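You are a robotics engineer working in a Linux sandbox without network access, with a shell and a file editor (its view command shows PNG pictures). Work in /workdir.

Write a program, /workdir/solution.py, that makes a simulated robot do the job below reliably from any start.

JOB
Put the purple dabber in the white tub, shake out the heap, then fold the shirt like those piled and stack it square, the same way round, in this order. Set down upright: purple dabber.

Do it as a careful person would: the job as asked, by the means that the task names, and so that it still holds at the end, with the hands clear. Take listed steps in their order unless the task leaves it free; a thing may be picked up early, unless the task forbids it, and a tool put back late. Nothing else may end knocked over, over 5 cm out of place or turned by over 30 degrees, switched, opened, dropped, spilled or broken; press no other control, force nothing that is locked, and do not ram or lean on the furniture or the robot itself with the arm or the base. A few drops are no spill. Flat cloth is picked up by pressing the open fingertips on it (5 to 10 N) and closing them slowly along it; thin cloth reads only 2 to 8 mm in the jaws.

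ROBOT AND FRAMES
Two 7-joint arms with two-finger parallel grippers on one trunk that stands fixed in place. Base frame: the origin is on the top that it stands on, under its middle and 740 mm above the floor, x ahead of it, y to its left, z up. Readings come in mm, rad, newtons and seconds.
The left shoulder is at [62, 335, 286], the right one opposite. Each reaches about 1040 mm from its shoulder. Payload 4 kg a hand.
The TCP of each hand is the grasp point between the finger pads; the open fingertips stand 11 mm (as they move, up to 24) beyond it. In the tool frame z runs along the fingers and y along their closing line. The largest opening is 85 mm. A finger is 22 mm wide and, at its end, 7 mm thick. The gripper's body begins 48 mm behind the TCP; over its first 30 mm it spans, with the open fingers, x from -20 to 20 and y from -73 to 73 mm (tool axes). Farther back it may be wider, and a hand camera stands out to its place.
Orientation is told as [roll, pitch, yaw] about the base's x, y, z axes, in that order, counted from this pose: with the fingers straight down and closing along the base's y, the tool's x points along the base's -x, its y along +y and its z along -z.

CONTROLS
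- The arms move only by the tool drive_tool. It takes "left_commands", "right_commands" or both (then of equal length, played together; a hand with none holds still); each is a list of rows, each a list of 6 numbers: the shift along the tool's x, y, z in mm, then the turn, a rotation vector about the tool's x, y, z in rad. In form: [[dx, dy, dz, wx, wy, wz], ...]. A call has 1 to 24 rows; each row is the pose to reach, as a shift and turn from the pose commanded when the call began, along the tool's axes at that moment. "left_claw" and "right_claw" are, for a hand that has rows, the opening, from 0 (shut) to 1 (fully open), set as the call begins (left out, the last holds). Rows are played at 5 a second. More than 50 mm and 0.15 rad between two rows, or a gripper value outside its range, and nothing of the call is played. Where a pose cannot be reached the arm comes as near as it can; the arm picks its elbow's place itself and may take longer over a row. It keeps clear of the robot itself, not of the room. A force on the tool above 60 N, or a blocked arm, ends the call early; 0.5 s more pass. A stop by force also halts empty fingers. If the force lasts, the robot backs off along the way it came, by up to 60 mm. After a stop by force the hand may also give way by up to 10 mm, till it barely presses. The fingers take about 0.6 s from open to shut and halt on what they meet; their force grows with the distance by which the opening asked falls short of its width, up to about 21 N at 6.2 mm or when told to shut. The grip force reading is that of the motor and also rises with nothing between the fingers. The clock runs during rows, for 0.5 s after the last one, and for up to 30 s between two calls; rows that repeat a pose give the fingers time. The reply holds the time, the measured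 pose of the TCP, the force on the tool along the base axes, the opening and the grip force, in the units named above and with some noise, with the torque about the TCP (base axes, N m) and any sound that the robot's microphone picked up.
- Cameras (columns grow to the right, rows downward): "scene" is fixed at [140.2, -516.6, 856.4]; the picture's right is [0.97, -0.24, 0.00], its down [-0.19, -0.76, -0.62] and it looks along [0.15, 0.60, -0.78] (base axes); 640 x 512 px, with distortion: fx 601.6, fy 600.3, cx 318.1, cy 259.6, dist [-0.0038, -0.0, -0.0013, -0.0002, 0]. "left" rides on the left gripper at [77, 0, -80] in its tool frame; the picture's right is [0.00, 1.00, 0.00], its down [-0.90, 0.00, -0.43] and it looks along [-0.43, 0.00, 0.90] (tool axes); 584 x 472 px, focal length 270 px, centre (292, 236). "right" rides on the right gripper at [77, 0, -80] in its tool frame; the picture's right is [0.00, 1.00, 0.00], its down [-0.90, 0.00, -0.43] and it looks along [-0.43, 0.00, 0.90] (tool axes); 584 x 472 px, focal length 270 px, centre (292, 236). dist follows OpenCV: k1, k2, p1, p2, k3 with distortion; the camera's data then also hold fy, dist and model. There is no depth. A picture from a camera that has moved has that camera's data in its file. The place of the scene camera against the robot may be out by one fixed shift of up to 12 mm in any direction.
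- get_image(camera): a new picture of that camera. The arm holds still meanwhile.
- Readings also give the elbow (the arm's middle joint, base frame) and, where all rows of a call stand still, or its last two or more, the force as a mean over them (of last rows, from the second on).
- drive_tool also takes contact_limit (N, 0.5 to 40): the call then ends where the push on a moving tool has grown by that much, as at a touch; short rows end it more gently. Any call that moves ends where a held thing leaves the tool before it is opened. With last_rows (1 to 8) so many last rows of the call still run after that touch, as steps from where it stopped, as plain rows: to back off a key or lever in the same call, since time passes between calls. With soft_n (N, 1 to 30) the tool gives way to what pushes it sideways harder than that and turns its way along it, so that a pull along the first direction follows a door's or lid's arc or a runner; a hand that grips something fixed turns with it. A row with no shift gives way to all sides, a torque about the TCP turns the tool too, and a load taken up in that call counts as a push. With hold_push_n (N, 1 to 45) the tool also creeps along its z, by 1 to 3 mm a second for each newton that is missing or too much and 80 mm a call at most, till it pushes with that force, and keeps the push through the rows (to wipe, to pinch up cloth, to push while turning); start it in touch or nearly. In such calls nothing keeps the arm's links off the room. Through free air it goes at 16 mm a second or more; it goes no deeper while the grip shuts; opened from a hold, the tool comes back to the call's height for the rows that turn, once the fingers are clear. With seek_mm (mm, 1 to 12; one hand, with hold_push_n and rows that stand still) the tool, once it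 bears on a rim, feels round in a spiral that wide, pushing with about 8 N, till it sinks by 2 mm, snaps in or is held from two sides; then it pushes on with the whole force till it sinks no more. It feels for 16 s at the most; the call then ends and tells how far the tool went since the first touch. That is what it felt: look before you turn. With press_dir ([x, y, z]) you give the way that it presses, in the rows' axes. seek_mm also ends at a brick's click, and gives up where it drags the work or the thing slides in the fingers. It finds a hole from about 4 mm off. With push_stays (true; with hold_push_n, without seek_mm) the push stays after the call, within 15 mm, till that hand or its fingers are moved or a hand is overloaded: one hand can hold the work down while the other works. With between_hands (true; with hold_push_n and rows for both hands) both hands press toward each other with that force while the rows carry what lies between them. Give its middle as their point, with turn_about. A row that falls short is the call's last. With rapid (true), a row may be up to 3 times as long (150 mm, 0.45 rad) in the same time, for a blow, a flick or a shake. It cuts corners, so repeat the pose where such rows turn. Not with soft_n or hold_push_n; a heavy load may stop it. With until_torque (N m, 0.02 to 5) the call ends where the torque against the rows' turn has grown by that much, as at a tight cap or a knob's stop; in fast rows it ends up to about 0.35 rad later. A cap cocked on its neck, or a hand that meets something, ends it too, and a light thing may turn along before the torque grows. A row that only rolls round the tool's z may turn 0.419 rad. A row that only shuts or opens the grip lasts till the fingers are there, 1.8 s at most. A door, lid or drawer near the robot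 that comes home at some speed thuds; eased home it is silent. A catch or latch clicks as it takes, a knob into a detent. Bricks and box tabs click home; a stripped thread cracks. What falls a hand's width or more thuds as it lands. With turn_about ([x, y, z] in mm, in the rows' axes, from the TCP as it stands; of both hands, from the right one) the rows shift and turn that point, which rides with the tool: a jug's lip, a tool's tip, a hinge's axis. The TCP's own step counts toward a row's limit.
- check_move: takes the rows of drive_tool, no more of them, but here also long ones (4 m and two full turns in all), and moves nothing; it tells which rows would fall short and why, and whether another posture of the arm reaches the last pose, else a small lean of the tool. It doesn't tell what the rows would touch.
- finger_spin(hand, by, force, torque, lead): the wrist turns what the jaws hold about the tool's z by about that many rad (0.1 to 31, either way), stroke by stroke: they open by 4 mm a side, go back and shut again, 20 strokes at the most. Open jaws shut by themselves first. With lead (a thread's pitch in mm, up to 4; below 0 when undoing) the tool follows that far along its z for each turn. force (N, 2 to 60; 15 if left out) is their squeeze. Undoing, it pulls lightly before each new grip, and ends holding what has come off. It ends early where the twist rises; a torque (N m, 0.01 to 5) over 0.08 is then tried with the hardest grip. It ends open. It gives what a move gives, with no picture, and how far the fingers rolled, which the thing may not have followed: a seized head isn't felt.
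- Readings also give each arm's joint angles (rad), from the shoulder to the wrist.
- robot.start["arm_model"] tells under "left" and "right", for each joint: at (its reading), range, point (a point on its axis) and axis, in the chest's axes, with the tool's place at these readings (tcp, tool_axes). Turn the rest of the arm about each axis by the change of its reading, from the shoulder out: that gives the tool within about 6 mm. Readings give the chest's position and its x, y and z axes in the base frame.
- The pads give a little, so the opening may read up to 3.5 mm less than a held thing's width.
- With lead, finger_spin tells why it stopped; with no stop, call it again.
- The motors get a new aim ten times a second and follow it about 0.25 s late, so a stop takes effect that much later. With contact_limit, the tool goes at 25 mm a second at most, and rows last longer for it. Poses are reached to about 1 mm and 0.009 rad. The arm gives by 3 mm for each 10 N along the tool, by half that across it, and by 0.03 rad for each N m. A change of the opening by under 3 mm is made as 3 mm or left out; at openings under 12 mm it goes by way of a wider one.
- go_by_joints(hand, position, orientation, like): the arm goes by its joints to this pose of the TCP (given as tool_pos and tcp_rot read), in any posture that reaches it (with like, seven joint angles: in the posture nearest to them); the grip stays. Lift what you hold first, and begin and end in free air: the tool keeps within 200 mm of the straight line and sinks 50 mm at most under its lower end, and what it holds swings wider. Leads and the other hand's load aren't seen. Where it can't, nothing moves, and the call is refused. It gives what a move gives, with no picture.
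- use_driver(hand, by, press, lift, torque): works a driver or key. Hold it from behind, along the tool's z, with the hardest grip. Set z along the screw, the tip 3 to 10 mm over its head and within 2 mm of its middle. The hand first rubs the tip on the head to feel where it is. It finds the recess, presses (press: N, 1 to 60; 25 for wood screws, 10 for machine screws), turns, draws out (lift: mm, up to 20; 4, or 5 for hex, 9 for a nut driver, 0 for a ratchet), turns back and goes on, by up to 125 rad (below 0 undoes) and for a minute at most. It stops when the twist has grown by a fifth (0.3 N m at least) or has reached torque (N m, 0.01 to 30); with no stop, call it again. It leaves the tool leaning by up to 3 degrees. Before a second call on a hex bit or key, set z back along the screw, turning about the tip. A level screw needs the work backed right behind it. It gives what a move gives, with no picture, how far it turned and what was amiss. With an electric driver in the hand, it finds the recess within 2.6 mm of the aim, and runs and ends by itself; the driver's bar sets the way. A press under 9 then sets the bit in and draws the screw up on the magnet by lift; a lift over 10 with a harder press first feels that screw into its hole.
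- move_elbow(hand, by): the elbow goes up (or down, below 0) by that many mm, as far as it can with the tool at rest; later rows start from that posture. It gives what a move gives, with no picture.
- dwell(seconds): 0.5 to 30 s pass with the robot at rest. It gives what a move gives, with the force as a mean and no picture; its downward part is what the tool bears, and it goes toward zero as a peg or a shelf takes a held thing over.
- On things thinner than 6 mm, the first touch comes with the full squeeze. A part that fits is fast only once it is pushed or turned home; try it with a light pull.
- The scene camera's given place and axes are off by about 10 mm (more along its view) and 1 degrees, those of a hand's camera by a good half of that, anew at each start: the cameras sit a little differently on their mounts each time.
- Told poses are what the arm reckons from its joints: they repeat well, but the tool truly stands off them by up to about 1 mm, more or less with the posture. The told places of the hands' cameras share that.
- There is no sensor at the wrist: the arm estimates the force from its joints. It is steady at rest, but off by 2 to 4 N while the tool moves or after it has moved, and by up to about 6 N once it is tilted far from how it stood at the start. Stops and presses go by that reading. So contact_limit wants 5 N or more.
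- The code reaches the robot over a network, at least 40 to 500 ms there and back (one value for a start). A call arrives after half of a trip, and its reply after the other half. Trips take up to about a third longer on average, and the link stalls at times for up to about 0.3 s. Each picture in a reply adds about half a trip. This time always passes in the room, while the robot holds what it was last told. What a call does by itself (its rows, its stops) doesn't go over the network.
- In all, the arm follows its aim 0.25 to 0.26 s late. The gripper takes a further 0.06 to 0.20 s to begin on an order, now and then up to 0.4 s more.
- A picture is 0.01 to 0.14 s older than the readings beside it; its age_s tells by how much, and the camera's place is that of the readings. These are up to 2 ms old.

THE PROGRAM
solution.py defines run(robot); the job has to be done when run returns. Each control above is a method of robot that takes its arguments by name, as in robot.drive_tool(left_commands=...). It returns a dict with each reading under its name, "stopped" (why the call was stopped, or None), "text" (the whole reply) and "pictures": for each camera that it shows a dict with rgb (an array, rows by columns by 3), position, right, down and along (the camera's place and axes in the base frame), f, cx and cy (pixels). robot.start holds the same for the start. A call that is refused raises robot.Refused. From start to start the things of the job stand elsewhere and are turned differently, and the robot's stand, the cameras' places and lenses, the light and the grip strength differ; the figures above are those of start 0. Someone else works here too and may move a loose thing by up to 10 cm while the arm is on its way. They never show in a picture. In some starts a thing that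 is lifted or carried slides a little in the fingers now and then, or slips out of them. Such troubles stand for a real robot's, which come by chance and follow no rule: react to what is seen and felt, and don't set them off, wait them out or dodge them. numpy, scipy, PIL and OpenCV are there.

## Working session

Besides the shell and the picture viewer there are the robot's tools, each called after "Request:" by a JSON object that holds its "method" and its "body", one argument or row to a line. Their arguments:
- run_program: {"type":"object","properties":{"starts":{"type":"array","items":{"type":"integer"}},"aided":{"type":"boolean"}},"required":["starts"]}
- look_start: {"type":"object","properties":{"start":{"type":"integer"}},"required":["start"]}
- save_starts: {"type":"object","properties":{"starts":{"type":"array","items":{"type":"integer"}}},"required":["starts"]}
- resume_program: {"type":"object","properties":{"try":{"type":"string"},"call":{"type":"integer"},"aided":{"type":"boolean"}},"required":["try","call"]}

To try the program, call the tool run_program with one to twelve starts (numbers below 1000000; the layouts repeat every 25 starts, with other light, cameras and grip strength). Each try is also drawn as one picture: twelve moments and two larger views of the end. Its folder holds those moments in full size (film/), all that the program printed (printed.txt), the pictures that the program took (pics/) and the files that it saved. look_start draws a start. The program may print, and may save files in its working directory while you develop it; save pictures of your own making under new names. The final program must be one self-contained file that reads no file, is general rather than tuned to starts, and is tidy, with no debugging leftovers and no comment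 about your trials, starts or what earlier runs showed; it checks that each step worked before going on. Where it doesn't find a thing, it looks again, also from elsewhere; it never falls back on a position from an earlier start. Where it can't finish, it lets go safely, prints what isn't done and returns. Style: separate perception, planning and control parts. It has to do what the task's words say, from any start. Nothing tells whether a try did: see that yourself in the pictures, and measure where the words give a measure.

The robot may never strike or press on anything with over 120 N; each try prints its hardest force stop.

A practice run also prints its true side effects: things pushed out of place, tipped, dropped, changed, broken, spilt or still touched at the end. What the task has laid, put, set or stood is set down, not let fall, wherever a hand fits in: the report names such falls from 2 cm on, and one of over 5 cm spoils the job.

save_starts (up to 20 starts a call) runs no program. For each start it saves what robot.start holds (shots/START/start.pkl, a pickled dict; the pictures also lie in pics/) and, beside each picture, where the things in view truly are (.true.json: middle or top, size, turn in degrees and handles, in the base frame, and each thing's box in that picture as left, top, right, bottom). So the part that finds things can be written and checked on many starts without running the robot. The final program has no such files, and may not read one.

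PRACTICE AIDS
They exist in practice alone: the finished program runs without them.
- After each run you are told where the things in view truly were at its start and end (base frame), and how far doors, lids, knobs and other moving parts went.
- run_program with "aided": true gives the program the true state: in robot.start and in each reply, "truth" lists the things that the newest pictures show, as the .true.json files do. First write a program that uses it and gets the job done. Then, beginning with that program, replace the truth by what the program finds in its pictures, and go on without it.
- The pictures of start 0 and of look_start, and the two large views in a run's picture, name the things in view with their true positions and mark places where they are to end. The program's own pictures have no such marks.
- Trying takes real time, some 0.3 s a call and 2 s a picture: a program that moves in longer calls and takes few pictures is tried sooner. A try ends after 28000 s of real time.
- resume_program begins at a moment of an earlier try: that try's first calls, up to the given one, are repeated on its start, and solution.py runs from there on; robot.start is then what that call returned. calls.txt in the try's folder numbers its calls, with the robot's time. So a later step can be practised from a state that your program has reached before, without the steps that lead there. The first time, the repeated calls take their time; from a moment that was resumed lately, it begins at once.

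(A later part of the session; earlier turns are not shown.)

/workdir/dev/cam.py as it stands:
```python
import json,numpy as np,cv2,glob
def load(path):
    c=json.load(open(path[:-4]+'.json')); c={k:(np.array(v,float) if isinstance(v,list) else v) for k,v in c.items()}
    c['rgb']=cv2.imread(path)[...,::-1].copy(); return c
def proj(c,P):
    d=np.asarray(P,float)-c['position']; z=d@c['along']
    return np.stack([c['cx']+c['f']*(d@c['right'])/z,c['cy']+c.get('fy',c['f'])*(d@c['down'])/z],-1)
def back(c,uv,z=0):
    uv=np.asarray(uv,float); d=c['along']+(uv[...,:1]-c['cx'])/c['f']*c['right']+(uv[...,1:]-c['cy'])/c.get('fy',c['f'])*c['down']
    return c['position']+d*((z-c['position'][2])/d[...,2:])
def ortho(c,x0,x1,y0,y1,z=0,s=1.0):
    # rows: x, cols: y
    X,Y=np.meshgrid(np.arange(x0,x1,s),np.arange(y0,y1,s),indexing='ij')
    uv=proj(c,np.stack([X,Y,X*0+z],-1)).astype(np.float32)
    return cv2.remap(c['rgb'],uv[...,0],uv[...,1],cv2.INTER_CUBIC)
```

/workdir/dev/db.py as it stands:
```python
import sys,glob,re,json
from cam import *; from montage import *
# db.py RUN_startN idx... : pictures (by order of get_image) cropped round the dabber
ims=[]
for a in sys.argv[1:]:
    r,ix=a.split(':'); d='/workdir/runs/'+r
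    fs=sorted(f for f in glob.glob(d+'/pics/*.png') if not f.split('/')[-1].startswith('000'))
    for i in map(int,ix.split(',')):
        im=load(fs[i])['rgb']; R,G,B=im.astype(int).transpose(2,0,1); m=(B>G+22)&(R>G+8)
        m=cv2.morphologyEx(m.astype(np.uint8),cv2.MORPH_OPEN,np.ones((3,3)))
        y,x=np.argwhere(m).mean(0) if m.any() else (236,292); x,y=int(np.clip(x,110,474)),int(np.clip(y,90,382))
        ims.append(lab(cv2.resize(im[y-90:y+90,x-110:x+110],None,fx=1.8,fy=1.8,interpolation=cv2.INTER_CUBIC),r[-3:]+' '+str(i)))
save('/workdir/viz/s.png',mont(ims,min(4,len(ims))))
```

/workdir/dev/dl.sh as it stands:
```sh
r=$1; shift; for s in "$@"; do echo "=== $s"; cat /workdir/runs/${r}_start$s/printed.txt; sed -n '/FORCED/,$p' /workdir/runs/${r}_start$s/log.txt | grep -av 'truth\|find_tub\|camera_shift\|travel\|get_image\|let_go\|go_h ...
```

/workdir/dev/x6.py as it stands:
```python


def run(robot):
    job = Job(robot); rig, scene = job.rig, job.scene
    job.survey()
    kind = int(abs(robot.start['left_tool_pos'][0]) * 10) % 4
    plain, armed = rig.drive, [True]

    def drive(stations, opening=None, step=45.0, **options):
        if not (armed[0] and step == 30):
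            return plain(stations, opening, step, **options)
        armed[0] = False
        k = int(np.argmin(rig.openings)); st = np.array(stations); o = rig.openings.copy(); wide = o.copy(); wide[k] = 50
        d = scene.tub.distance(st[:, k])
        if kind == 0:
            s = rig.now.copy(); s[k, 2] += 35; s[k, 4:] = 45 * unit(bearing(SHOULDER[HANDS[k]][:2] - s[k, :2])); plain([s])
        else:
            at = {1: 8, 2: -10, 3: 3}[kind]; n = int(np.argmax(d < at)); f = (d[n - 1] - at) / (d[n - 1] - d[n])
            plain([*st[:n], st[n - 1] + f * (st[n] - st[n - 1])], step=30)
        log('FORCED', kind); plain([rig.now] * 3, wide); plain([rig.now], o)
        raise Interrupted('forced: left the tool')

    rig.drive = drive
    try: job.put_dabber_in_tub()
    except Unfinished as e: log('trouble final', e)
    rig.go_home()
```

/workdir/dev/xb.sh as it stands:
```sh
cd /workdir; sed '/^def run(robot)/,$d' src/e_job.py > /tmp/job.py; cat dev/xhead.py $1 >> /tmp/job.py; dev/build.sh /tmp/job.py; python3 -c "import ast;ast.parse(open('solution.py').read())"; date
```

```bash
cd /workdir; sed -i 's/kind = int(abs(robot.start\[.left_tool_pos.\]\[0\]) \* 10) % 4/kind = (2, 2, 2, 3)[int(abs(robot.start["left_tool_pos"][0]) * 10) % 4]/' dev/x6.py; grep -n "kind =" dev/x6.py; bash dev/xb.sh dev/x6.py
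```

```text
6:    kind = (2, 2, 2, 3)[int(abs(robot.start["left_tool_pos"][0]) * 10) % 4]
15:        if kind == 0:
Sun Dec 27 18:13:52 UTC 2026
```

Request:
{"method": "run_program", "body": {
  "starts": [130,142,149,125,126,127,128,131,133,135,137,139],
  "aided": true
}}

```text
start 130: the program ran to its end; ended at 166 s after 75 calls; force stops 0; side effects: dabber tub was pushed out of place; dabber orange was pushed out of place; picture: runs/037_start130/film.png
truly, at the start (base frame, mm): purple dabber middle [441.0, 229.0, 25.0], turned 95.0 degrees; dabber tub top [449.0, -309.0, 4.0], turned 114.0 degrees; yellow painting shirt middle [204.0, -189.0, 32.0], its own corners (two of the hem, then the upper outer ends) [[228.0, -147.0, 1.0], [215.0, -211.0, 1.0], [207.0, -278.0, 1.0], [174.0, -123.0, 1.0]], the middle of its top edge [204.0, -231.0, 34.0], 19% lying open; orange dabber middle [408.0, -293.0, 29.0], turned 114.0 degrees; white tub middle [449.0, -309.0, 20.0], turned 114.0 degrees
truly, at the end (base frame, mm): purple dabber middle [448.0, 232.0, 30.0], turned -67.0 degrees; dabber tub top [405.0, 257.0, 29.0], turned 100.0 degrees; yellow painting shirt middle [204.0, -189.0, 32.0], its own corners (two of the hem, then the upper outer ends) [[228.0, -147.0, 1.0], [215.0, -211.0, 1.0], [207.0, -278.0, 1.0], [174.0, -123.0, 1.0]], the middle of its top edge [204.0, -231.0, 34.0], 19% lying open; white tub middle [406.0, 250.0, 43.0], turned 100.0 degrees; orange dabber middle [377.0, 207.0, 35.0], turned 89.0 degrees; folded blue painting shirt middle [318.0, 387.0, 35.0], turned 90.0 degrees; folded red painting shirt middle [312.0, 388.0, 14.0], turned 88.0 degrees; shirt tray middle [316.0, 385.0, 7.0], turned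 88.0 degrees

start 142: the program ran to its end; ended at 90 s after 39 calls; force stops 0; side effects: none; picture: runs/037_start142/film.png
truly, at the start (base frame, mm): purple dabber middle [454.0, 223.0, 25.0], turned 81.0 degrees; dabber tub top [389.0, -314.0, 4.0], turned 71.0 degrees; yellow painting shirt middle [174.0, -166.0, 32.0], its own corners (two of the hem, then the upper outer ends) [[181.0, -118.0, 1.0], [192.0, -183.0, 1.0], [208.0, -248.0, 1.0], [122.0, -115.0, 1.0]], the middle of its top edge [189.0, -205.0, 34.0], 19% lying open; white tub middle [389.0, -314.0, 20.0], turned 71.0 degrees; orange dabber middle [370.0, -274.0, 29.0], turned 71.0 degrees
truly, at the end (base frame, mm): purple dabber middle [400.0, -327.0, 29.0], turned -91.0 degrees; dabber tub top [381.0, -311.0, 4.0], turned 71.0 degrees; yellow painting shirt middle [174.0, -166.0, 32.0], its own corners (two of the hem, then the upper outer ends) [[181.0, -118.0, 1.0], [192.0, -183.0, 1.0], [208.0, -248.0, 1.0], [122.0, -115.0, 1.0]], the middle of its top edge [189.0, -205.0, 34.0], 19% lying open; orange dabber middle [360.0, -271.0, 29.0], turned 71.0 degrees; white tub middle [381.0, -311.0, 20.0], turned 71.0 degrees; folded blue painting shirt middle [302.0, 419.0, 35.0], turned 102.0 degrees; folded red painting shirt middle [295.0, 411.0, 14.0], turned 101.0 degrees; shirt tray middle [300.0, 417.0, 7.0], turned 101.0 degrees

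start 149: the program ran to its end; ended at 228 s after 113 calls; force stops 0; side effects: none; picture: runs/037_start149/film.png
truly, at the start (base frame, mm): purple dabber middle [435.0, 268.0, 25.0], turned 118.0 degrees; dabber tub top [432.0, -250.0, 4.0], turned 96.0 degrees; yellow painting shirt middle [242.0, -34.0, 32.0], its own corners (two of the hem, then the upper outer ends) [[254.0, 13.0, 1.0], [259.0, -52.0, 1.0], [268.0, -118.0, 1.0], [196.0, 22.0, 1.0]], the middle of its top edge [254.0, -74.0, 34.0], 19% lying open; white tub middle [432.0, -250.0, 20.0], turned 96.0 degrees; orange dabber middle [397.0, -222.0, 29.0], turned 96.0 degrees; folded blue painting shirt middle [337.0, 463.0, 35.0], turned 102.0 degrees; folded red painting shirt middle [330.0, 455.0, 14.0], turned 101.0 degrees
truly, at the end (base frame, mm): purple dabber middle [441.0, -257.0, 29.0], turned 48.0 degrees; dabber tub top [435.0, -251.0, 4.0], turned 96.0 degrees; yellow painting shirt middle [242.0, -34.0, 32.0], its own corners (two of the hem, then the upper outer ends) [[254.0, 13.0, 1.0], [259.0, -52.0, 1.0], [268.0, -118.0, 1.0], [196.0, 22.0, 1.0]], the middle of its top edge [254.0, -74.0, 34.0], 19% lying open; orange dabber middle [396.0, -223.0, 29.0], turned 95.0 degrees; white tub middle [435.0, -251.0, 20.0], turned 96.0 degrees

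start 125: the program ran to its end; ended at 139 s after 59 calls; force stops 0; side effects: none; picture: runs/037_start125/film.png
truly, at the start (base frame, mm): purple dabber middle [426.0, 232.0, 25.0], turned 113.0 degrees; dabber tub top [441.0, -231.0, 4.0], turned 102.0 degrees; yellow painting shirt middle [246.0, -223.0, 32.0], its own corners (two of the hem, then the upper outer ends) [[242.0, -174.0, 1.0], [267.0, -235.0, 1.0], [298.0, -294.0, 1.0], [184.0, -185.0, 1.0]], the middle of its top edge [270.0, -257.0, 34.0], 19% lying open; orange dabber middle [405.0, -207.0, 29.0], turned 102.0 degrees; white tub middle [441.0, -231.0, 20.0], turned 102.0 degrees
truly, at the end (base frame, mm): purple dabber middle [455.0, -239.0, 29.0], turned 159.0 degrees; dabber tub top [441.0, -231.0, 4.0], turned 102.0 degrees; yellow painting shirt middle [246.0, -223.0, 32.0], its own corners (two of the hem, then the upper outer ends) [[242.0, -174.0, 1.0], [267.0, -235.0, 1.0], [298.0, -294.0, 1.0], [184.0, -185.0, 1.0]], the middle of its top edge [270.0, -257.0, 34.0], 19% lying open; orange dabber middle [405.0, -207.0, 29.0], turned 102.0 degrees; white tub middle [441.0, -231.0, 20.0], turned 102.0 degrees; folded blue painting shirt middle [300.0, 433.0, 35.0], turned 107.0 degrees; folded red painting shirt middle [294.0, 428.0, 14.0], turned 106.0 degrees; shirt tray middle [298.0, 430.0, 7.0], turned 107.0 degrees

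start 126: the program ran to its end; ended at 69 s after 34 calls; force stops 0; side effects: purple dabber was let fall 4 cm into its place; picture: runs/037_start126/film.png
truly, at the start (base frame, mm): purple dabber middle [442.0, 99.0, 25.0], turned 70.0 degrees; dabber tub top [460.0, -304.0, 4.0], turned 111.0 degrees; yellow painting shirt middle [232.0, -318.0, 32.0], its own corners (two of the hem, then the upper outer ends) [[254.0, -274.0, 1.0], [244.0, -339.0, 1.0], [238.0, -405.0, 1.0], [199.0, -252.0, 1.0]], the middle of its top edge [234.0, -359.0, 34.0], 19% lying open; orange dabber middle [420.0, -286.0, 29.0], turned 111.0 degrees; white tub middle [460.0, -304.0, 20.0], turned 111.0 degrees
truly, at the end (base frame, mm): purple dabber middle [497.0, -321.0, 19.0], turned 18.0 degrees; dabber tub top [457.0, -306.0, 4.0], turned 111.0 degrees; yellow painting shirt middle [232.0, -318.0, 32.0], its own corners (two of the hem, then the upper outer ends) [[254.0, -274.0, 1.0], [244.0, -339.0, 1.0], [238.0, -405.0, 1.0], [199.0, -252.0, 1.0]], the middle of its top edge [234.0, -359.0, 34.0], 19% lying open; folded blue painting shirt middle [372.0, 306.0, 35.0], turned 90.0 degrees; orange dabber middle [417.0, -288.0, 29.0], turned 111.0 degrees; folded red painting shirt middle [366.0, 306.0, 14.0], turned 89.0 degrees; white tub middle [457.0, -306.0, 20.0], turned 111.0 degrees; shirt tray middle [369.0, 304.0, 7.0], turned 89.0 degrees

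start 127: the program ran to its end; ended at 202 s after 77 calls; force stops 0; side effects: purple dabber was let fall 5 cm into its place; picture: runs/037_start127/film.png
truly, at the start (base frame, mm): purple dabber middle [435.0, 203.0, 25.0], turned 84.0 degrees; dabber tub top [386.0, -290.0, 4.0], turned 96.0 degrees; yellow painting shirt middle [204.0, -195.0, 32.0], its own corners (two of the hem, then the upper outer ends) [[222.0, -150.0, 1.0], [217.0, -215.0, 1.0], [217.0, -282.0, 1.0], [166.0, -132.0, 1.0]], the middle of its top edge [209.0, -236.0, 34.0], 19% lying open; white tub middle [386.0, -290.0, 20.0], turned 96.0 degrees; orange dabber middle [352.0, -263.0, 29.0], turned 96.0 degrees
truly, at the end (base frame, mm): purple dabber middle [396.0, -297.0, 29.0], turned 112.0 degrees; dabber tub top [386.0, -291.0, 4.0], turned 96.0 degrees; yellow painting shirt middle [204.0, -195.0, 32.0], its own corners (two of the hem, then the upper outer ends) [[222.0, -150.0, 1.0], [217.0, -215.0, 1.0], [217.0, -282.0, 1.0], [166.0, -132.0, 1.0]], the middle of its top edge [209.0, -236.0, 34.0], 19% lying open; orange dabber middle [352.0, -263.0, 29.0], turned 96.0 degrees; folded blue painting shirt middle [321.0, 409.0, 35.0], turned 103.0 degrees; white tub middle [386.0, -291.0, 20.0], turned 96.0 degrees; shirt tray middle [319.0, 407.0, 7.0], turned 103.0 degrees

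start 128: the program ran to its end; ended at 179 s after 74 calls; force stops 0; side effects: none; picture: runs/037_start128/film.png
truly, at the start (base frame, mm): purple dabber middle [463.0, 230.0, 25.0], turned 85.0 degrees; dabber tub top [454.0, -260.0, 4.0], turned 120.0 degrees; yellow painting shirt middle [197.0, -120.0, 32.0], its own corners (two of the hem, then the upper outer ends) [[225.0, -80.0, 1.0], [207.0, -143.0, 1.0], [193.0, -208.0, 1.0], [173.0, -51.0, 1.0]], the middle of its top edge [194.0, -162.0, 34.0], 19% lying open; orange dabber middle [412.0, -248.0, 29.0], turned 120.0 degrees; white tub middle [454.0, -260.0, 20.0], turned 120.0 degrees
truly, at the end (base frame, mm): purple dabber middle [469.0, -270.0, 29.0], turned 171.0 degrees; dabber tub top [454.0, -261.0, 4.0], turned 120.0 degrees; yellow painting shirt middle [197.0, -120.0, 32.0], its own corners (two of the hem, then the upper outer ends) [[225.0, -80.0, 1.0], [207.0, -143.0, 1.0], [193.0, -208.0, 1.0], [173.0, -51.0, 1.0]], the middle of its top edge [194.0, -162.0, 34.0], 19% lying open; folded blue painting shirt middle [385.0, 395.0, 35.0], turned 89.0 degrees; orange dabber middle [412.0, -249.0, 29.0], turned 120.0 degrees; white tub middle [454.0, -261.0, 20.0], turned 120.0 degrees; folded red painting shirt middle [379.0, 396.0, 14.0], turned 88.0 degrees; shirt tray middle [382.0, 394.0, 7.0], turned 88.0 degrees

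start 131: the program ran to its end; ended at 130 s after 57 calls; force stops 0; side effects: none; picture: runs/037_start131/film.png
truly, at the start (base frame, mm): purple dabber middle [460.0, 211.0, 25.0], turned 72.0 degrees; dabber tub top [423.0, -320.0, 4.0], turned 58.0 degrees; yellow painting shirt middle [252.0, -206.0, 32.0], its own corners (two of the hem, then the upper outer ends) [[285.0, -169.0, 1.0], [259.0, -230.0, 1.0], [237.0, -293.0, 1.0], [237.0, -135.0, 1.0]], the middle of its top edge [244.0, -247.0, 34.0], 19% lying open; white tub middle [423.0, -320.0, 20.0], turned 58.0 degrees; orange dabber middle [413.0, -277.0, 29.0], turned 58.0 degrees
truly, at the end (base frame, mm): purple dabber middle [428.0, -334.0, 29.0], turned 40.0 degrees; dabber tub top [423.0, -320.0, 4.0], turned 58.0 degrees; yellow painting shirt middle [252.0, -206.0, 32.0], its own corners (two of the hem, then the upper outer ends) [[285.0, -169.0, 1.0], [259.0, -230.0, 1.0], [237.0, -293.0, 1.0], [237.0, -135.0, 1.0]], the middle of its top edge [244.0, -247.0, 34.0], 19% lying open; orange dabber middle [413.0, -278.0, 29.0], turned 58.0 degrees; folded blue painting shirt middle [342.0, 412.0, 35.0], turned 96.0 degrees; white tub middle [423.0, -320.0, 20.0], turned 58.0 degrees; folded red painting shirt middle [333.0, 406.0, 14.0], turned 95.0 degrees; shirt tray middle [339.0, 410.0, 7.0], turned 96.0 degrees

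start 133: the program ran to its end; ended at 242 s after 99 calls; force stops 0; side effects: none; picture: runs/037_start133/film.png
truly, at the start (base frame, mm): purple dabber middle [358.0, 264.0, 25.0], turned 109.0 degrees; dabber tub top [368.0, -261.0, 4.0], turned 105.0 degrees; yellow painting shirt middle [165.0, -126.0, 32.0], its own corners (two of the hem, then the upper outer ends) [[183.0, -80.0, 1.0], [179.0, -146.0, 1.0], [179.0, -213.0, 1.0], [126.0, -64.0, 1.0]], the middle of its top edge [171.0, -167.0, 34.0], 19% lying open; white tub middle [368.0, -261.0, 20.0], turned 105.0 degrees; orange dabber middle [330.0, -239.0, 29.0], turned 105.0 degrees
truly, at the end (base frame, mm): purple dabber middle [381.0, -268.0, 29.0], turned 151.0 degrees; dabber tub top [368.0, -261.0, 4.0], turned 105.0 degrees; yellow painting shirt middle [165.0, -126.0, 32.0], its own corners (two of the hem, then the upper outer ends) [[183.0, -80.0, 1.0], [179.0, -146.0, 1.0], [179.0, -213.0, 1.0], [126.0, -64.0, 1.0]], the middle of its top edge [171.0, -167.0, 34.0], 19% lying open; orange dabber middle [327.0, -238.0, 29.0], turned 98.0 degrees; white tub middle [368.0, -261.0, 20.0], turned 105.0 degrees; folded blue painting shirt middle [292.0, 460.0, 35.0], turned 83.0 degrees; folded red painting shirt middle [286.0, 466.0, 14.0], turned 82.0 degrees

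start 135: the program ran to its end; ended at 123 s after 80 calls; force stops 0; side effects: none; picture: runs/037_start135/film.png
truly, at the start (base frame, mm): purple dabber middle [419.0, -97.0, 25.0], turned 75.0 degrees; dabber tub top [396.0, -623.0, 4.0], turned 120.0 degrees; yellow painting shirt middle [248.0, -492.0, 32.0], its own corners (two of the hem, then the upper outer ends) [[280.0, -455.0, 1.0], [255.0, -516.0, 1.0], [235.0, -579.0, 1.0], [232.0, -421.0, 1.0]], the middle of its top edge [241.0, -533.0, 34.0], 19% lying open; orange dabber middle [353.0, -611.0, 29.0], turned 120.0 degrees; white tub middle [396.0, -623.0, 20.0], turned 120.0 degrees; folded blue painting shirt middle [334.0, 129.0, 35.0], turned 96.0 degrees; folded red painting shirt middle [325.0, 124.0, 14.0], turned 95.0 degrees; shirt tray middle [331.0, 127.0, 7.0], turned 95.0 degrees
truly, at the end (base frame, mm): purple dabber middle [412.0, -559.0, 65.0], turned 64.0 degrees; dabber tub top [396.0, -623.0, 4.0], turned 120.0 degrees; yellow painting shirt middle [248.0, -492.0, 32.0], its own corners (two of the hem, then the upper outer ends) [[280.0, -455.0, 1.0], [255.0, -516.0, 1.0], [235.0, -579.0, 1.0], [232.0, -421.0, 1.0]], the middle of its top edge [241.0, -533.0, 34.0], 19% lying open; folded blue painting shirt middle [334.0, 129.0, 35.0], turned 96.0 degrees; folded red painting shirt middle [325.0, 124.0, 14.0], turned 95.0 degrees

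start 137: the program ran to its end; ended at 174 s after 73 calls; force stops 0; side effects: none; picture: runs/037_start137/film.png
truly, at the start (base frame, mm): purple dabber middle [414.0, 108.0, 25.0], turned 115.0 degrees; dabber tub top [415.0, -404.0, 4.0], turned 92.0 degrees; yellow painting shirt middle [257.0, -283.0, 32.0], its own corners (two of the hem, then the upper outer ends) [[257.0, -234.0, 1.0], [277.0, -296.0, 1.0], [302.0, -359.0, 1.0], [199.0, -239.0, 1.0]], the middle of its top edge [277.0, -319.0, 34.0], 19% lying open; white tub middle [415.0, -404.0, 20.0], turned 92.0 degrees; orange dabber middle [383.0, -374.0, 29.0], turned 92.0 degrees
truly, at the end (base frame, mm): purple dabber middle [428.0, -415.0, 29.0], turned 142.0 degrees; dabber tub top [416.0, -404.0, 4.0], turned 92.0 degrees; yellow painting shirt middle [257.0, -283.0, 32.0], its own corners (two of the hem, then the upper outer ends) [[257.0, -234.0, 1.0], [277.0, -296.0, 1.0], [302.0, -359.0, 1.0], [199.0, -239.0, 1.0]], the middle of its top edge [277.0, -319.0, 34.0], 19% lying open; folded blue painting shirt middle [308.0, 315.0, 35.0], turned 103.0 degrees; orange dabber middle [383.0, -374.0, 29.0], turned 92.0 degrees; folded red painting shirt middle [301.0, 307.0, 14.0], turned 102.0 degrees; white tub middle [416.0, -404.0, 20.0], turned 92.0 degrees; shirt tray middle [305.0, 313.0, 7.0], turned 102.0 degrees

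start 139: the program ran to its end; ended at 173 s after 97 calls; force stops 0; side effects: dabber purple on the floor; dabber purple was dropped, not set down; picture: runs/037_start139/film.png
truly, at the start (base frame, mm): purple dabber middle [346.0, 246.0, 25.0], turned 56.0 degrees; dabber tub top [329.0, -282.0, 4.0], turned 59.0 degrees; yellow painting shirt middle [106.0, -153.0, 32.0], its own corners (two of the hem, then the upper outer ends) [[105.0, -104.0, 1.0], [127.0, -166.0, 1.0], [153.0, -228.0, 1.0], [47.0, -110.0, 1.0]], the middle of its top edge [127.0, -189.0, 34.0], 19% lying open; white tub middle [329.0, -282.0, 20.0], turned 59.0 degrees; orange dabber middle [319.0, -240.0, 29.0], turned 59.0 degrees; folded blue painting shirt middle [282.0, 446.0, 35.0], turned 84.0 degrees
truly, at the end (base frame, mm): purple dabber middle [560.0, -587.0, -715.0], turned -58.0 degrees; dabber tub top [329.0, -282.0, 4.0], turned 59.0 degrees; yellow painting shirt middle [106.0, -153.0, 32.0], its own corners (two of the hem, then the upper outer ends) [[105.0, -104.0, 1.0], [127.0, -166.0, 1.0], [153.0, -228.0, 1.0], [47.0, -110.0, 1.0]], the middle of its top edge [127.0, -189.0, 34.0], 19% lying open; orange dabber middle [319.0, -240.0, 29.0], turned 59.0 degrees; white tub middle [329.0, -282.0, 20.0], turned 59.0 degrees; folded blue painting shirt middle [282.0, 446.0, 35.0], turned 84.0 degrees; folded red painting shirt middle [276.0, 451.0, 14.0], turned 83.0 degrees
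```

```bash
cd /workdir/dev; W=170 bash dl.sh 037 130 126 135 | head -230
```

```text
=== 130
FORCED 2
#17 move_dabber t=49.4  R(460 -250 103) w50.0 F(0 0 1)  
#18 move_dabber t=51.0  R(460 -250 103) w0.0 F(0 0 1)  
trouble forced: left the tool
  find_dabber 0.1s -> ([ 483., -326.]), lying=280)
  find_dabber 0.1s -> ([ 483., -324.]), lying=280)
  plan_righting 0.6s -> ('right', Transfer(take=([ 481., -313., 6., -80., 0., 0.]), put=([437., 239., 2., -80., 0., 0.]), opening=48.0, cost=(15.0)))
  find_dabber 0.1s -> ([ 482., -320.]), lying=280)
#27 set_jaws t=64.6  R(480 -312 95) w48.3 F(1 1 -1)  
#28 move_dabber t=67.4  R(483 -311 60) w48.6 F(0 -0 1) stopped in row 9 (right hand): T
trouble a finger has come down on something
  find_dabber 0.1s -> ([ 484., -326.]), lying=280)
  find_dabber 0.1s -> ([ 483., -325.]), lying=280)
  plan_righting 0.5s -> ('right', Transfer(take=([ 481., -313., 6., -80., 0., 0.]), put=([437., 239., 2., -80., 0., 0.]), opening=48.0, cost=(15.0)))
  find_dabber 0.1s -> ([ 481., -320.]), lying=280)
#37 set_jaws t=79.7  R(483 -311 94) w48.3 F(1 1 1)  
#38 move_dabber t=82.5  R(488 -311 58) w48.3 F(2 0 2) stopped in row 9 (right hand): T
trouble a finger has come down on something
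  find_dabber 0.1s -> ([ 481., -326.]), lying=280)
  find_dabber 0.1s -> ([ 480., -325.]), lying=280)
  plan_righting 0.4s -> ('right', Transfer(take=([ 468., -346., 6., -80., 0., 0.]), put=([442., 208., 2., -80., 0., 0.]), opening=48.0, cost=(21.0)))
  find_dabber 0.1s -> ([ 479., -317.]), lying=280)
#47 set_jaws t=94.9  R(474 -344 93) w48.3 F(0 0 -0)  
#48 move_dabber t=97.6  R(479 -344 59) w48.6 F(0 2 3) stopped in row 9 (right hand): T
trouble a finger has come down on something
  find_dabber 0.1s -> ([ 482., -326.]), lying=270)
  find_dabber 0.1s -> ([ 480., -325.]), lying=280)
  plan_righting 0.5s -> ('right', Transfer(take=([ 478., -314., 6., -80., 0., 0.]), put=([437., 239., 2., -80., 0., 0.]), opening=48.0, cost=(15.0)))
  find_dabber 0.1s -> ([ 478., -321.]), lying=280)
#57 set_jaws t=110.2  R(487 -311 94) w48.3 F(-2 1 2)  
#58 move_dabber t=113.7  R(490 -310 29) w48.3 F(0 2 -1)  
#59 set_jaws t=119.6  R(490 -312 32) w37.1 F(-0 0 3)  
#60 move_dabber t=123.0  R(470 -78 64) w36.4 F(1 0 -1)  
#61 move_dabber t=126.9  R(443 241 109) w36.0 F(0 -1 -1)  
#62 set_down t=130.5  R(446 242 68) w36.0 F(-0 1 1) stopped in row 14 (right hand): T
#63 set_down t=133.3  R(447 244 47) w36.0 F(-0 -1 3) stopped in row 10 (right hand): T
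  find_dabber 0.1s -> ([448., 222.]), lying=None)
=== 126
FORCED 2
#17 move_dabber t=42.8  R(469 -248 103) w50.4 F(-0 -1 0)  
#18 move_dabber t=44.1  R(469 -248 103) w0.0 F(-1 -0 0)  
trouble forced: left the tool
  find_dabber 0.1s -> ([ 499., -323.]), lying=300)
  find_dabber 0.1s -> ([ 498., -321.]), lying=300)
  plan_righting 0.5s -> ('right', Transfer(take=([ 492., -311., 6., -60., 0., 0.]), put=([437., 108., 2., -60., 0., 0.]), opening=48.0, cost=(15.0)))
  find_dabber 0.1s -> ([ 497., -316.]), lying=300)
#27 set_jaws t=54.8  R(492 -310 94) w48.4 F(1 0 1)  
#28 move_dabber t=57.4  R(496 -309 60) w48.8 F(-2 -1 2) stopped in row 9 (right hand): T
trouble a finger has come down on something
  find_dabber 0.1s -> ([ 497., -325.]), lying=None)
=== 135
FORCED 2
#17 move_dabber t=45.0  R(415 -562 104) w50.0 F(-1 1 0)  
#18 move_dabber t=46.2  R(415 -562 104) w21.8 F(-1 1 0)  
trouble forced: left the tool
#19 release_dabber t=47.2  R(415 -562 104) w21.8 F(-1 1 1) stopped in row 3 (right hand): T
  find_dabber 0.1s -> ([ 417., -552.]), lying=None)
  find_dabber 0.1s -> ([ 414., -563.]), lying=None)
  plan_into_tub 0.6s -> ('right', Transfer(take=([ 414., -563., 29., -45., 0., -0.]), put=([ 413., -628., 29., -14., 0., -0.]), opening=48.0, cost=0.0))
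  find_dabber 0.1s -> ([ 392., -544.]), lying=None)
trouble the dabber is not under the hand
  find_dabber 0.1s -> ([ 413., -555.]), lying=None)
  find_dabber 0.1s -> ([ 411., -565.]), lying=None)
  plan_into_tub 0.6s -> ('right', Transfer(take=([ 411., -565., 29., -45., 0., -0.]), put=([ 408., -630., 29., -16., 0., -0.]), opening=48.0, cost=0.0))
  find_dabber 0.1s -> ([ 393., -542.]), lying=None)
trouble the dabber is not under the hand
  find_dabber 0.1s -> ([ 414., -555.]), lying=None)
  find_dabber 0.1s -> ([ 411., -565.]), lying=None)
  plan_into_tub 0.7s -> ('right', Transfer(take=([ 411., -565., 29., -45., 0., -0.]), put=([ 409., -630., 29., -16., 0., -0.]), opening=48.0, cost=0.0))
  find_dabber 0.1s -> ([ 393., -542.]), lying=None)
trouble the dabber is not under the hand
  find_dabber 0.1s -> ([ 413., -555.]), lying=None)
  find_dabber 0.1s -> ([ 411., -565.]), lying=None)
  plan_into_tub 0.6s -> ('right', Transfer(take=([ 411., -565., 29., -45., 0., -0.]), put=([ 409., -630., 29., -16., 0., -0.]), opening=48.0, cost=0.0))
  find_dabber 0.1s -> ([ 393., -542.]), lying=None)
trouble the dabber is not under the hand
  find_dabber 0.1s -> ([ 413., -554.]), lying=None)
  find_dabber 0.1s -> ([ 411., -565.]), lying=None)
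  plan_into_tub 0.7s -> ('right', Transfer(take=([ 411., -565., 29., -45., 0., -0.]), put=([ 409., -628., 29., -13., 0., -0.]), opening=48.0, cost=0.0))
  find_dabber 0.1s -> ([ 393., -542.]), lying=None)
trouble the dabber is not under the hand
  find_dabber 0.1s -> ([ 414., -555.]), lying=None)
  find_dabber 0.1s -> ([ 411., -565.]), lying=None)
  plan_into_tub 0.8s -> ('right', Transfer(take=([ 411., -565., 29., -45., 0., -0.]), put=([ 409., -630., 29., -15., 0., -0.]), opening=48.0, cost=0.0))
  find_dabber 0.1s -> ([ 393., -543.]), lying=None)
trouble the dabber is not under the hand
  find_dabber 0.1s -> ([ 414., -555.]), lying=None)
  find_dabber 0.1s -> ([ 411., -565.]), lying=None)
  plan_into_tub 0.7s -> ('right', Transfer(take=([ 411., -565., 29., -45., 0., -0.]), put=([ 409., -630., 29., -16., 0., -0.]), opening=48.0, cost=0.0))
  find_dabber 0.1s -> ([ 393., -543.]), lying=None)
trouble the dabber is not under the hand
trouble final the purple dabber does not stand in the tub
```

```bash
cd /workdir/dev; W=170 bash dl.sh 037 149 127 | head -150; cat ../runs/037_start139/printed.txt; grep -a trouble ../runs/037_start139/log.txt
```

```text
=== 149
FORCED 2
#17 move_dabber t=46.6 L(442 -199 117) w50.0 F(-0 -1 -1)   
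#18 move_dabber t=48.0 L(442 -199 117) w0.0 F(-0 -1 -1)   
trouble forced: left the tool
  find_dabber 0.1s -> ([ 459., -273.]), lying=110)
  find_dabber 0.1s -> ([ 458., -272.]), lying=110)
  plan_righting 0.5s -> ('right', Transfer(take=([ 452., -254., 6., -70., 0., 0.]), put=([417., 258., 2., 20., 0., 0.]), opening=48.0, cost=(12.0)))
  find_dabber 0.1s -> ([ 458., -267.]), lying=None)
#28 set_jaws t=64.1  R(452 -255 94) w48.5 F(-2 1 1)  
#29 move_dabber t=66.7  R(453 -255 56) w48.5 F(-1 1 2) stopped in row 9 (right hand): T
trouble a finger has come down on something
  find_dabber 0.1s -> ([ 460., -273.]), lying=110)
  find_dabber 0.1s -> ([ 459., -271.]), lying=110)
  plan_righting 0.6s -> ('right', Transfer(take=([ 452., -253., 6., -70., 0., 0.]), put=([417., 258., 2., 20., 0., 0.]), opening=48.0, cost=(12.0)))
  find_dabber 0.1s -> ([ 460., -266.]), lying=None)
#40 set_jaws t=84.4  R(453 -253 94) w48.5 F(-2 -1 1)  
#41 move_dabber t=87.1  R(455 -254 55) w48.5 F(0 -1 2) stopped in row 9 (right hand): T
trouble a finger has come down on something
  find_dabber 0.1s -> ([ 465., -272.]), lying=110)
  find_dabber 0.1s -> ([ 464., -269.]), lying=110)
  plan_righting 0.5s -> ('right', Transfer(take=([ 453., -253., 6., -70., 0., 0.]), put=([417., 258., 2., 20., 0., 0.]), opening=48.0, cost=(13.0)))
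  find_dabber 0.1s -> ([ 465., -264.]), lying=None)
#52 set_jaws t=104.3  R(454 -254 94) w48.5 F(-1 0 3)  
#53 move_dabber t=107.1  R(457 -254 55) w48.5 F(-1 0 3) stopped in row 9 (right hand): T
trouble a finger has come down on something
  find_dabber 0.1s -> ([ 448., -275.]), lying=90)
  find_dabber 0.1s -> ([ 448., -272.]), lying=90)
  plan_righting 0.6s -> ('right', Transfer(take=([ 448., -253., 6., -90., 0., 0.]), put=([418., 255., 2., 30., 0., 0.]), opening=48.0, cost=(12.0)))
  find_dabber 0.1s -> ([ 450., -267.]), lying=None)
#64 set_jaws t=123.0  R(451 -254 93) w48.5 F(-1 1 1)  
#65 move_dabber t=126.1  R(452 -254 29) w48.0 F(-1 -1 2)  
#66 set_jaws t=127.1  R(452 -254 30) w22.0 F(-1 -1 2)  
#67 move_dabber t=132.1  R(423 254 61) w22.0 F(-1 -0 -0)  
#68 set_down t=135.0  R(423 254 25) w22.0 F(-0 0 3) stopped in row 10 (right hand): T
  find_dabber 0.1s -> ([439., 265.]), lying=210)
  plan_righting 0.7s -> ('right', Transfer(take=([430., 260., 11., 30., -48., -28.]), put=([435., 264., 35., -60., 22., -38.]), opening=48.0, cost=0.0))
  find_dabber 0.1s -> ([440., 264.]), lying=210)
#82 set_jaws t=161.4  R(418 249 84) w48.5 F(-0 -0 -0)  
#83 move_dabber t=164.4  R(419 250 25) w48.5 F(1 -1 1)  
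#84 set_jaws t=166.0  R(419 250 25) w21.5 F(1 -1 1)  
#85 move_dabber t=169.6  R(431 249 78) w21.5 F(0 1 1)  
#86 move_dabber t=173.0  R(448 249 88) w21.5 F(-0 1 3)  
#87 set_down t=175.6  R(448 249 52) w21.5 F(-0 1 8)  
  find_dabber 0.1s -> ([441., 262.]), lying=None)
  plan_into_tub 0.8s -> ('left', Transfer(take=([441., 262., 25., -30., -9., 5.]), put=([ 441., -257., 29., -37., -8., 6.]), opening=48.0, cost=1.0))
  find_dabber 0.1s -> ([442., 262.]), lying=None)
#101 set_jaws t=199.1 L(439 263 93) w48.5 F(0 -0 -0)   
#102 move_dabber t=201.5 L(440 263 48) w48.5 F(0 -0 1)   
#103 set_jaws t=203.2 L(440 263 48) w21.5 F(0 -0 1)   
#104 move_dabber t=208.0 L(438 -256 116) w21.5 F(-1 -0 -2)   
#106 set_down t=212.4 L(439 -256 52) w21.5 F(-1 -2 0)  stopped in row 17 (left hand): T
  find_dabber 0.1s -> ([ 442., -255.]), lying=None)
=== 127
FORCED 2
#17 move_dabber t=51.7  R(402 -242 116) w49.9 F(1 2 1)  
#18 move_dabber t=53.4  R(402 -242 116) w0.0 F(1 2 1)  
trouble forced: left the tool
  find_dabber 0.1s -> ([ 401., -278.]), lying=280)
  find_dabber 0.1s -> ([ 400., -278.]), lying=280)
  plan_righting 0.7s -> ('right', Transfer(take=([ 403., -297., 6., -80., 0., 0.]), put=([437., 184., 2., -80., 0., 0.]), opening=48.0, cost=(12.0)))
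  find_dabber 0.1s -> ([ 400., -272.]), lying=280)
#29 set_jaws t=74.9  R(403 -297 94) w48.4 F(2 0 1)  
#30 move_dabber t=78.3  R(403 -297 29) w48.4 F(3 2 -1)  
#31 set_jaws t=80.4  R(403 -296 29) w21.7 F(3 2 -1)  
#32 move_dabber t=86.5  R(436 184 60) w21.7 F(2 0 -2)  
#33 set_down t=90.2  R(436 185 25) w21.7 F(1 -1 2)  
  find_dabber 0.1s -> ([431., 205.]), lying=280)
  plan_righting 0.6s -> ('left', Transfer(take=([433., 194., 10., -80., 8., -43.]), put=([434., 203., 36., -80., -10., 54.]), opening=48.0, cost=0.0))
  find_dabber 0.1s -> ([430., 222.]), lying=280)
#46 set_jaws t=121.8 L(437 176 87) w48.4 F(-1 0 0)   
#47 move_dabber t=125.2 L(437 177 27) w48.4 F(-4 -0 -0)   
#48 set_jaws t=126.7 L(437 176 27) w22.0 F(-3 -0 -1)   
#49 move_dabber t=130.7 L(431 221 86) w22.0 F(2 2 2)   
#50 set_down t=133.7 L(431 221 54) w22.0 F(1 1 3)  stopped in row 10 (left hand): T
#51 set_down t=135.3 L(431 221 54) w22.0 F(0 0 1)  stopped in row 2 (left hand): T
  find_dabber 0.1s -> ([436., 207.]), lying=None)
  plan_into_tub 0.7s -> ('right', Transfer(take=([436., 207., 25., -60., 0., -0.]), put=([ 395., -297., 29., -40., 0., -0.]), opening=48.0, cost=0.0))
  find_dabber 0.1s -> ([437., 206.]), lying=None)
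#65 set_jaws t=168.5  R(435 207 93) w48.0 F(0 1 1)  
#66 move_dabber t=171.4  R(435 205 48) w48.0 F(4 4 -0)  
#67 set_jaws t=173.0  R(436 206 48) w21.7 F(3 3 -1)  
#68 move_dabber t=178.2  R(395 -297 117) w21.7 F(2 3 -1)  
#70 set_down t=183.6  R(395 -297 52) w21.7 F(2 1 -0) stopped in row 17 (right hand): T
  find_dabber 0.1s -> ([ 395., -294.]), lying=None)
trouble forced: left the tool
trouble the dabber is not under the hand
trouble the dabber is not under the hand
trouble the dabber is not under the hand
trouble the dabber is not under the hand
trouble the dabber is not under the hand
trouble the dabber is not under the hand
trouble the dabber is not under the hand
trouble final the purple dabber does not stand in the tub
```

```bash
cd /workdir/runs; grep -a "^#28 \|^#38 \|^#48 " 037_start130/log.txt | cut -c1-900; grep -a "set_down" 036_start1*/log.txt | cut -c1-200 | head -20; cd ../dev; python3 db.py 037_start149:5,6,7 037_start130:6 037_start126:5,6,7,8
```

```text
#28 move_dabber<put_dabber_in_tub t=67.4 (97s cpu 7) L(400 68 224) w85.0 F(0 1 -2) e28 R(483 -311 60) w48.6 F(0 -0 1) e24 stopped in row 9 (right hand): the force on the tool changed by as much as was asked; the commanded pose now lies on the row's line, as far along as the tool got ["stopped in row 9 (right hand): the force on the tool changed by as much as was asked; the commanded pose now lies on the row's line, as far along as the tool got"]
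#38 move_dabber<put_dabber_in_tub t=82.5 (117s cpu 8) L(400 68 224) w85.0 F(0 1 -3) e28 R(488 -311 58) w48.3 F(2 0 2) e26 stopped in row 9 (right hand): the force on the tool changed by as much as was asked; the commanded pose now lies on the row's line, as far along as the tool got ["stopped in row 9 (right hand): the force on the tool changed by as much as was asked; the commanded pose now lies on the row's line, as far along as the tool got"]
#48 move_dabber<put_dabber_in_tub t=97.6 (138s cpu 9) L(400 34 224) w85.0 F(0 2 -2) e29 R(479 -344 59) w48.6 F(0 2 3) e24 stopped in row 9 (right hand): the force on the tool changed by as much as was asked; the commanded pose now lies on the row's line, as far along as the tool got ["stopped in row 9 (right hand): the force on the tool changed by as much as was asked; the commanded pose now lies on the row's line, as far along as the tool got"]
036_start162/log.txt:#28 set_down<move_dabber<put_dabber_in_tub t=66.4 (95s cpu 6) L(401 -29 224) w85.2 F(-0 -1 -0) e32 R(424 -410 51) w21.6 F(1 0 2) e55  
036_start162/log.txt:#29 set_jaws<let_go<set_down t=67.3 (97s cpu 6) L(401 -29 224) w85.2 F(-0 -1 -1) e32 R(424 -410 51) w43.9 F(1 0 1) e55  
036_start162/log.txt:#30 rise<let_go<set_down t=68.5 (99s cpu 6) L(401 -29 223) w85.2 F(-0 -1 -0) e32 R(424 -410 165) w43.9 F(1 -0 -1) e56  
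036_start163/log.txt:#17 set_down<move_dabber<put_dabber_in_tub t=44.2 (60s cpu 4) L(451 -100 62) w21.7 F(-0 -1 1) e57 R(400 -479 224) w85.0 F(3 -1 -1) e5 stopped in row 16 (left hand): the force on t
036_start163/log.txt:#18 set_down<move_dabber<put_dabber_in_tub t=45.7 (63s cpu 4) L(451 -100 62) w21.7 F(0 0 2) e56 R(400 -479 224) w85.0 F(3 -1 -2) e5 stopped in row 3 (left hand): the force on the 
036_start163/log.txt:#19 set_jaws<let_go<set_down t=47.5 (66s cpu 4) L(450 -100 61) w44.1 F(-0 0 -0) e56 R(399 -480 224) w85.0 F(2 -0 -1) e5  
036_start163/log.txt:#20 rise<let_go<set_down t=49.0 (68s cpu 4) L(450 -100 172) w44.1 F(-0 1 0) e52 R(399 -480 224) w85.0 F(2 -1 -1) e5  
036_start164/log.txt:#18 set_down<move_dabber<put_dabber_in_tub t=53.4 (69s cpu 5) L(401 77 225) w85.3 F(-0 -1 -1) e22 R(336 -302 54) w21.6 F(0 -1 1) e11 stopped in row 17 (right hand): the force on t
036_start164/log.txt:#19 set_jaws<let_go<set_down t=54.8 (71s cpu 5) L(401 77 225) w85.3 F(-0 -1 -1) e22 R(336 -302 54) w43.9 F(1 -1 1) e11  
036_start164/log.txt:#20 rise<let_go<set_down t=56.2 (73s cpu 5) L(401 77 225) w85.3 F(-0 -1 -1) e22 R(335 -302 164) w43.9 F(1 -1 -1) e8  
036_start165/log.txt:#17 set_down<move_dabber<put_dabber_in_tub t=44.7 (67s cpu 5) L(400 148 224) w85.1 F(-1 -0 -0) e16 R(458 -232 53) w21.7 F(-2 1 -2) e26 stopped in row 17 (right hand): the force on
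036_start165/log.txt:#18 set_jaws<let_go<set_down t=46.4 (69s cpu 5) L(400 147 224) w85.1 F(-2 -0 -0) e17 R(458 -234 53) w44.1 F(-3 1 -2) e26  
036_start165/log.txt:#19 rise<let_go<set_down t=47.6 (71s cpu 5) L(400 147 224) w85.1 F(-2 -0 -0) e17 R(458 -233 165) w44.1 F(-2 3 -5) e24  
036_start166/log.txt:#18 set_down<move_dabber<put_dabber_in_tub t=47.4 (75s cpu 4) L(400 113 224) w85.1 F(-0 -0 -1) e24 R(488 -265 54) w21.6 F(-3 -2 3) e23 stopped in row 17 (right hand): the force on
036_start166/log.txt:#19 set_jaws<let_go<set_down t=48.4 (76s cpu 4) L(400 113 224) w85.1 F(-0 -0 -1) e24 R(488 -265 54) w44.5 F(-3 -2 2) e23  
036_start166/log.txt:#20 rise<let_go<set_down t=49.5 (79s cpu 4) L(401 113 224) w85.1 F(-0 -0 -1) e24 R(487 -265 164) w44.5 F(-2 1 0) e20  
036_start167/log.txt:#18 set_down<move_dabber<put_dabber_in_tub t=48.7 (75s cpu 5) L(401 54 224) w85.1 F(0 0 0) e28 R(392 -327 53) w21.7 F(0 1 0) e26 stopped in row 17 (right hand): the force on the t
036_start167/log.txt:#19 set_jaws<let_go<set_down t=49.7 (77s cpu 5) L(401 54 224) w85.1 F(0 0 0) e28 R(392 -327 53) w44.1 F(0 1 -0) e26  
036_start167/log.txt:#20 rise<let_go<set_down t=50.9 (79s cpu 5) L(401 53 224) w85.1 F(0 0 0) e28 R(392 -326 165) w44.1 F(0 1 -2) e23  
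036_start168/log.txt:#32 set_down<move_dabber<put_dabber_in_tub t=80.1 (114s cpu 6) L(400 23 225) w85.1 F(-0 -1 -1) e29 R(358 -356 55) w21.6 F(1 -1 2) e41 stopped in row 13 (right hand): the force on 
```

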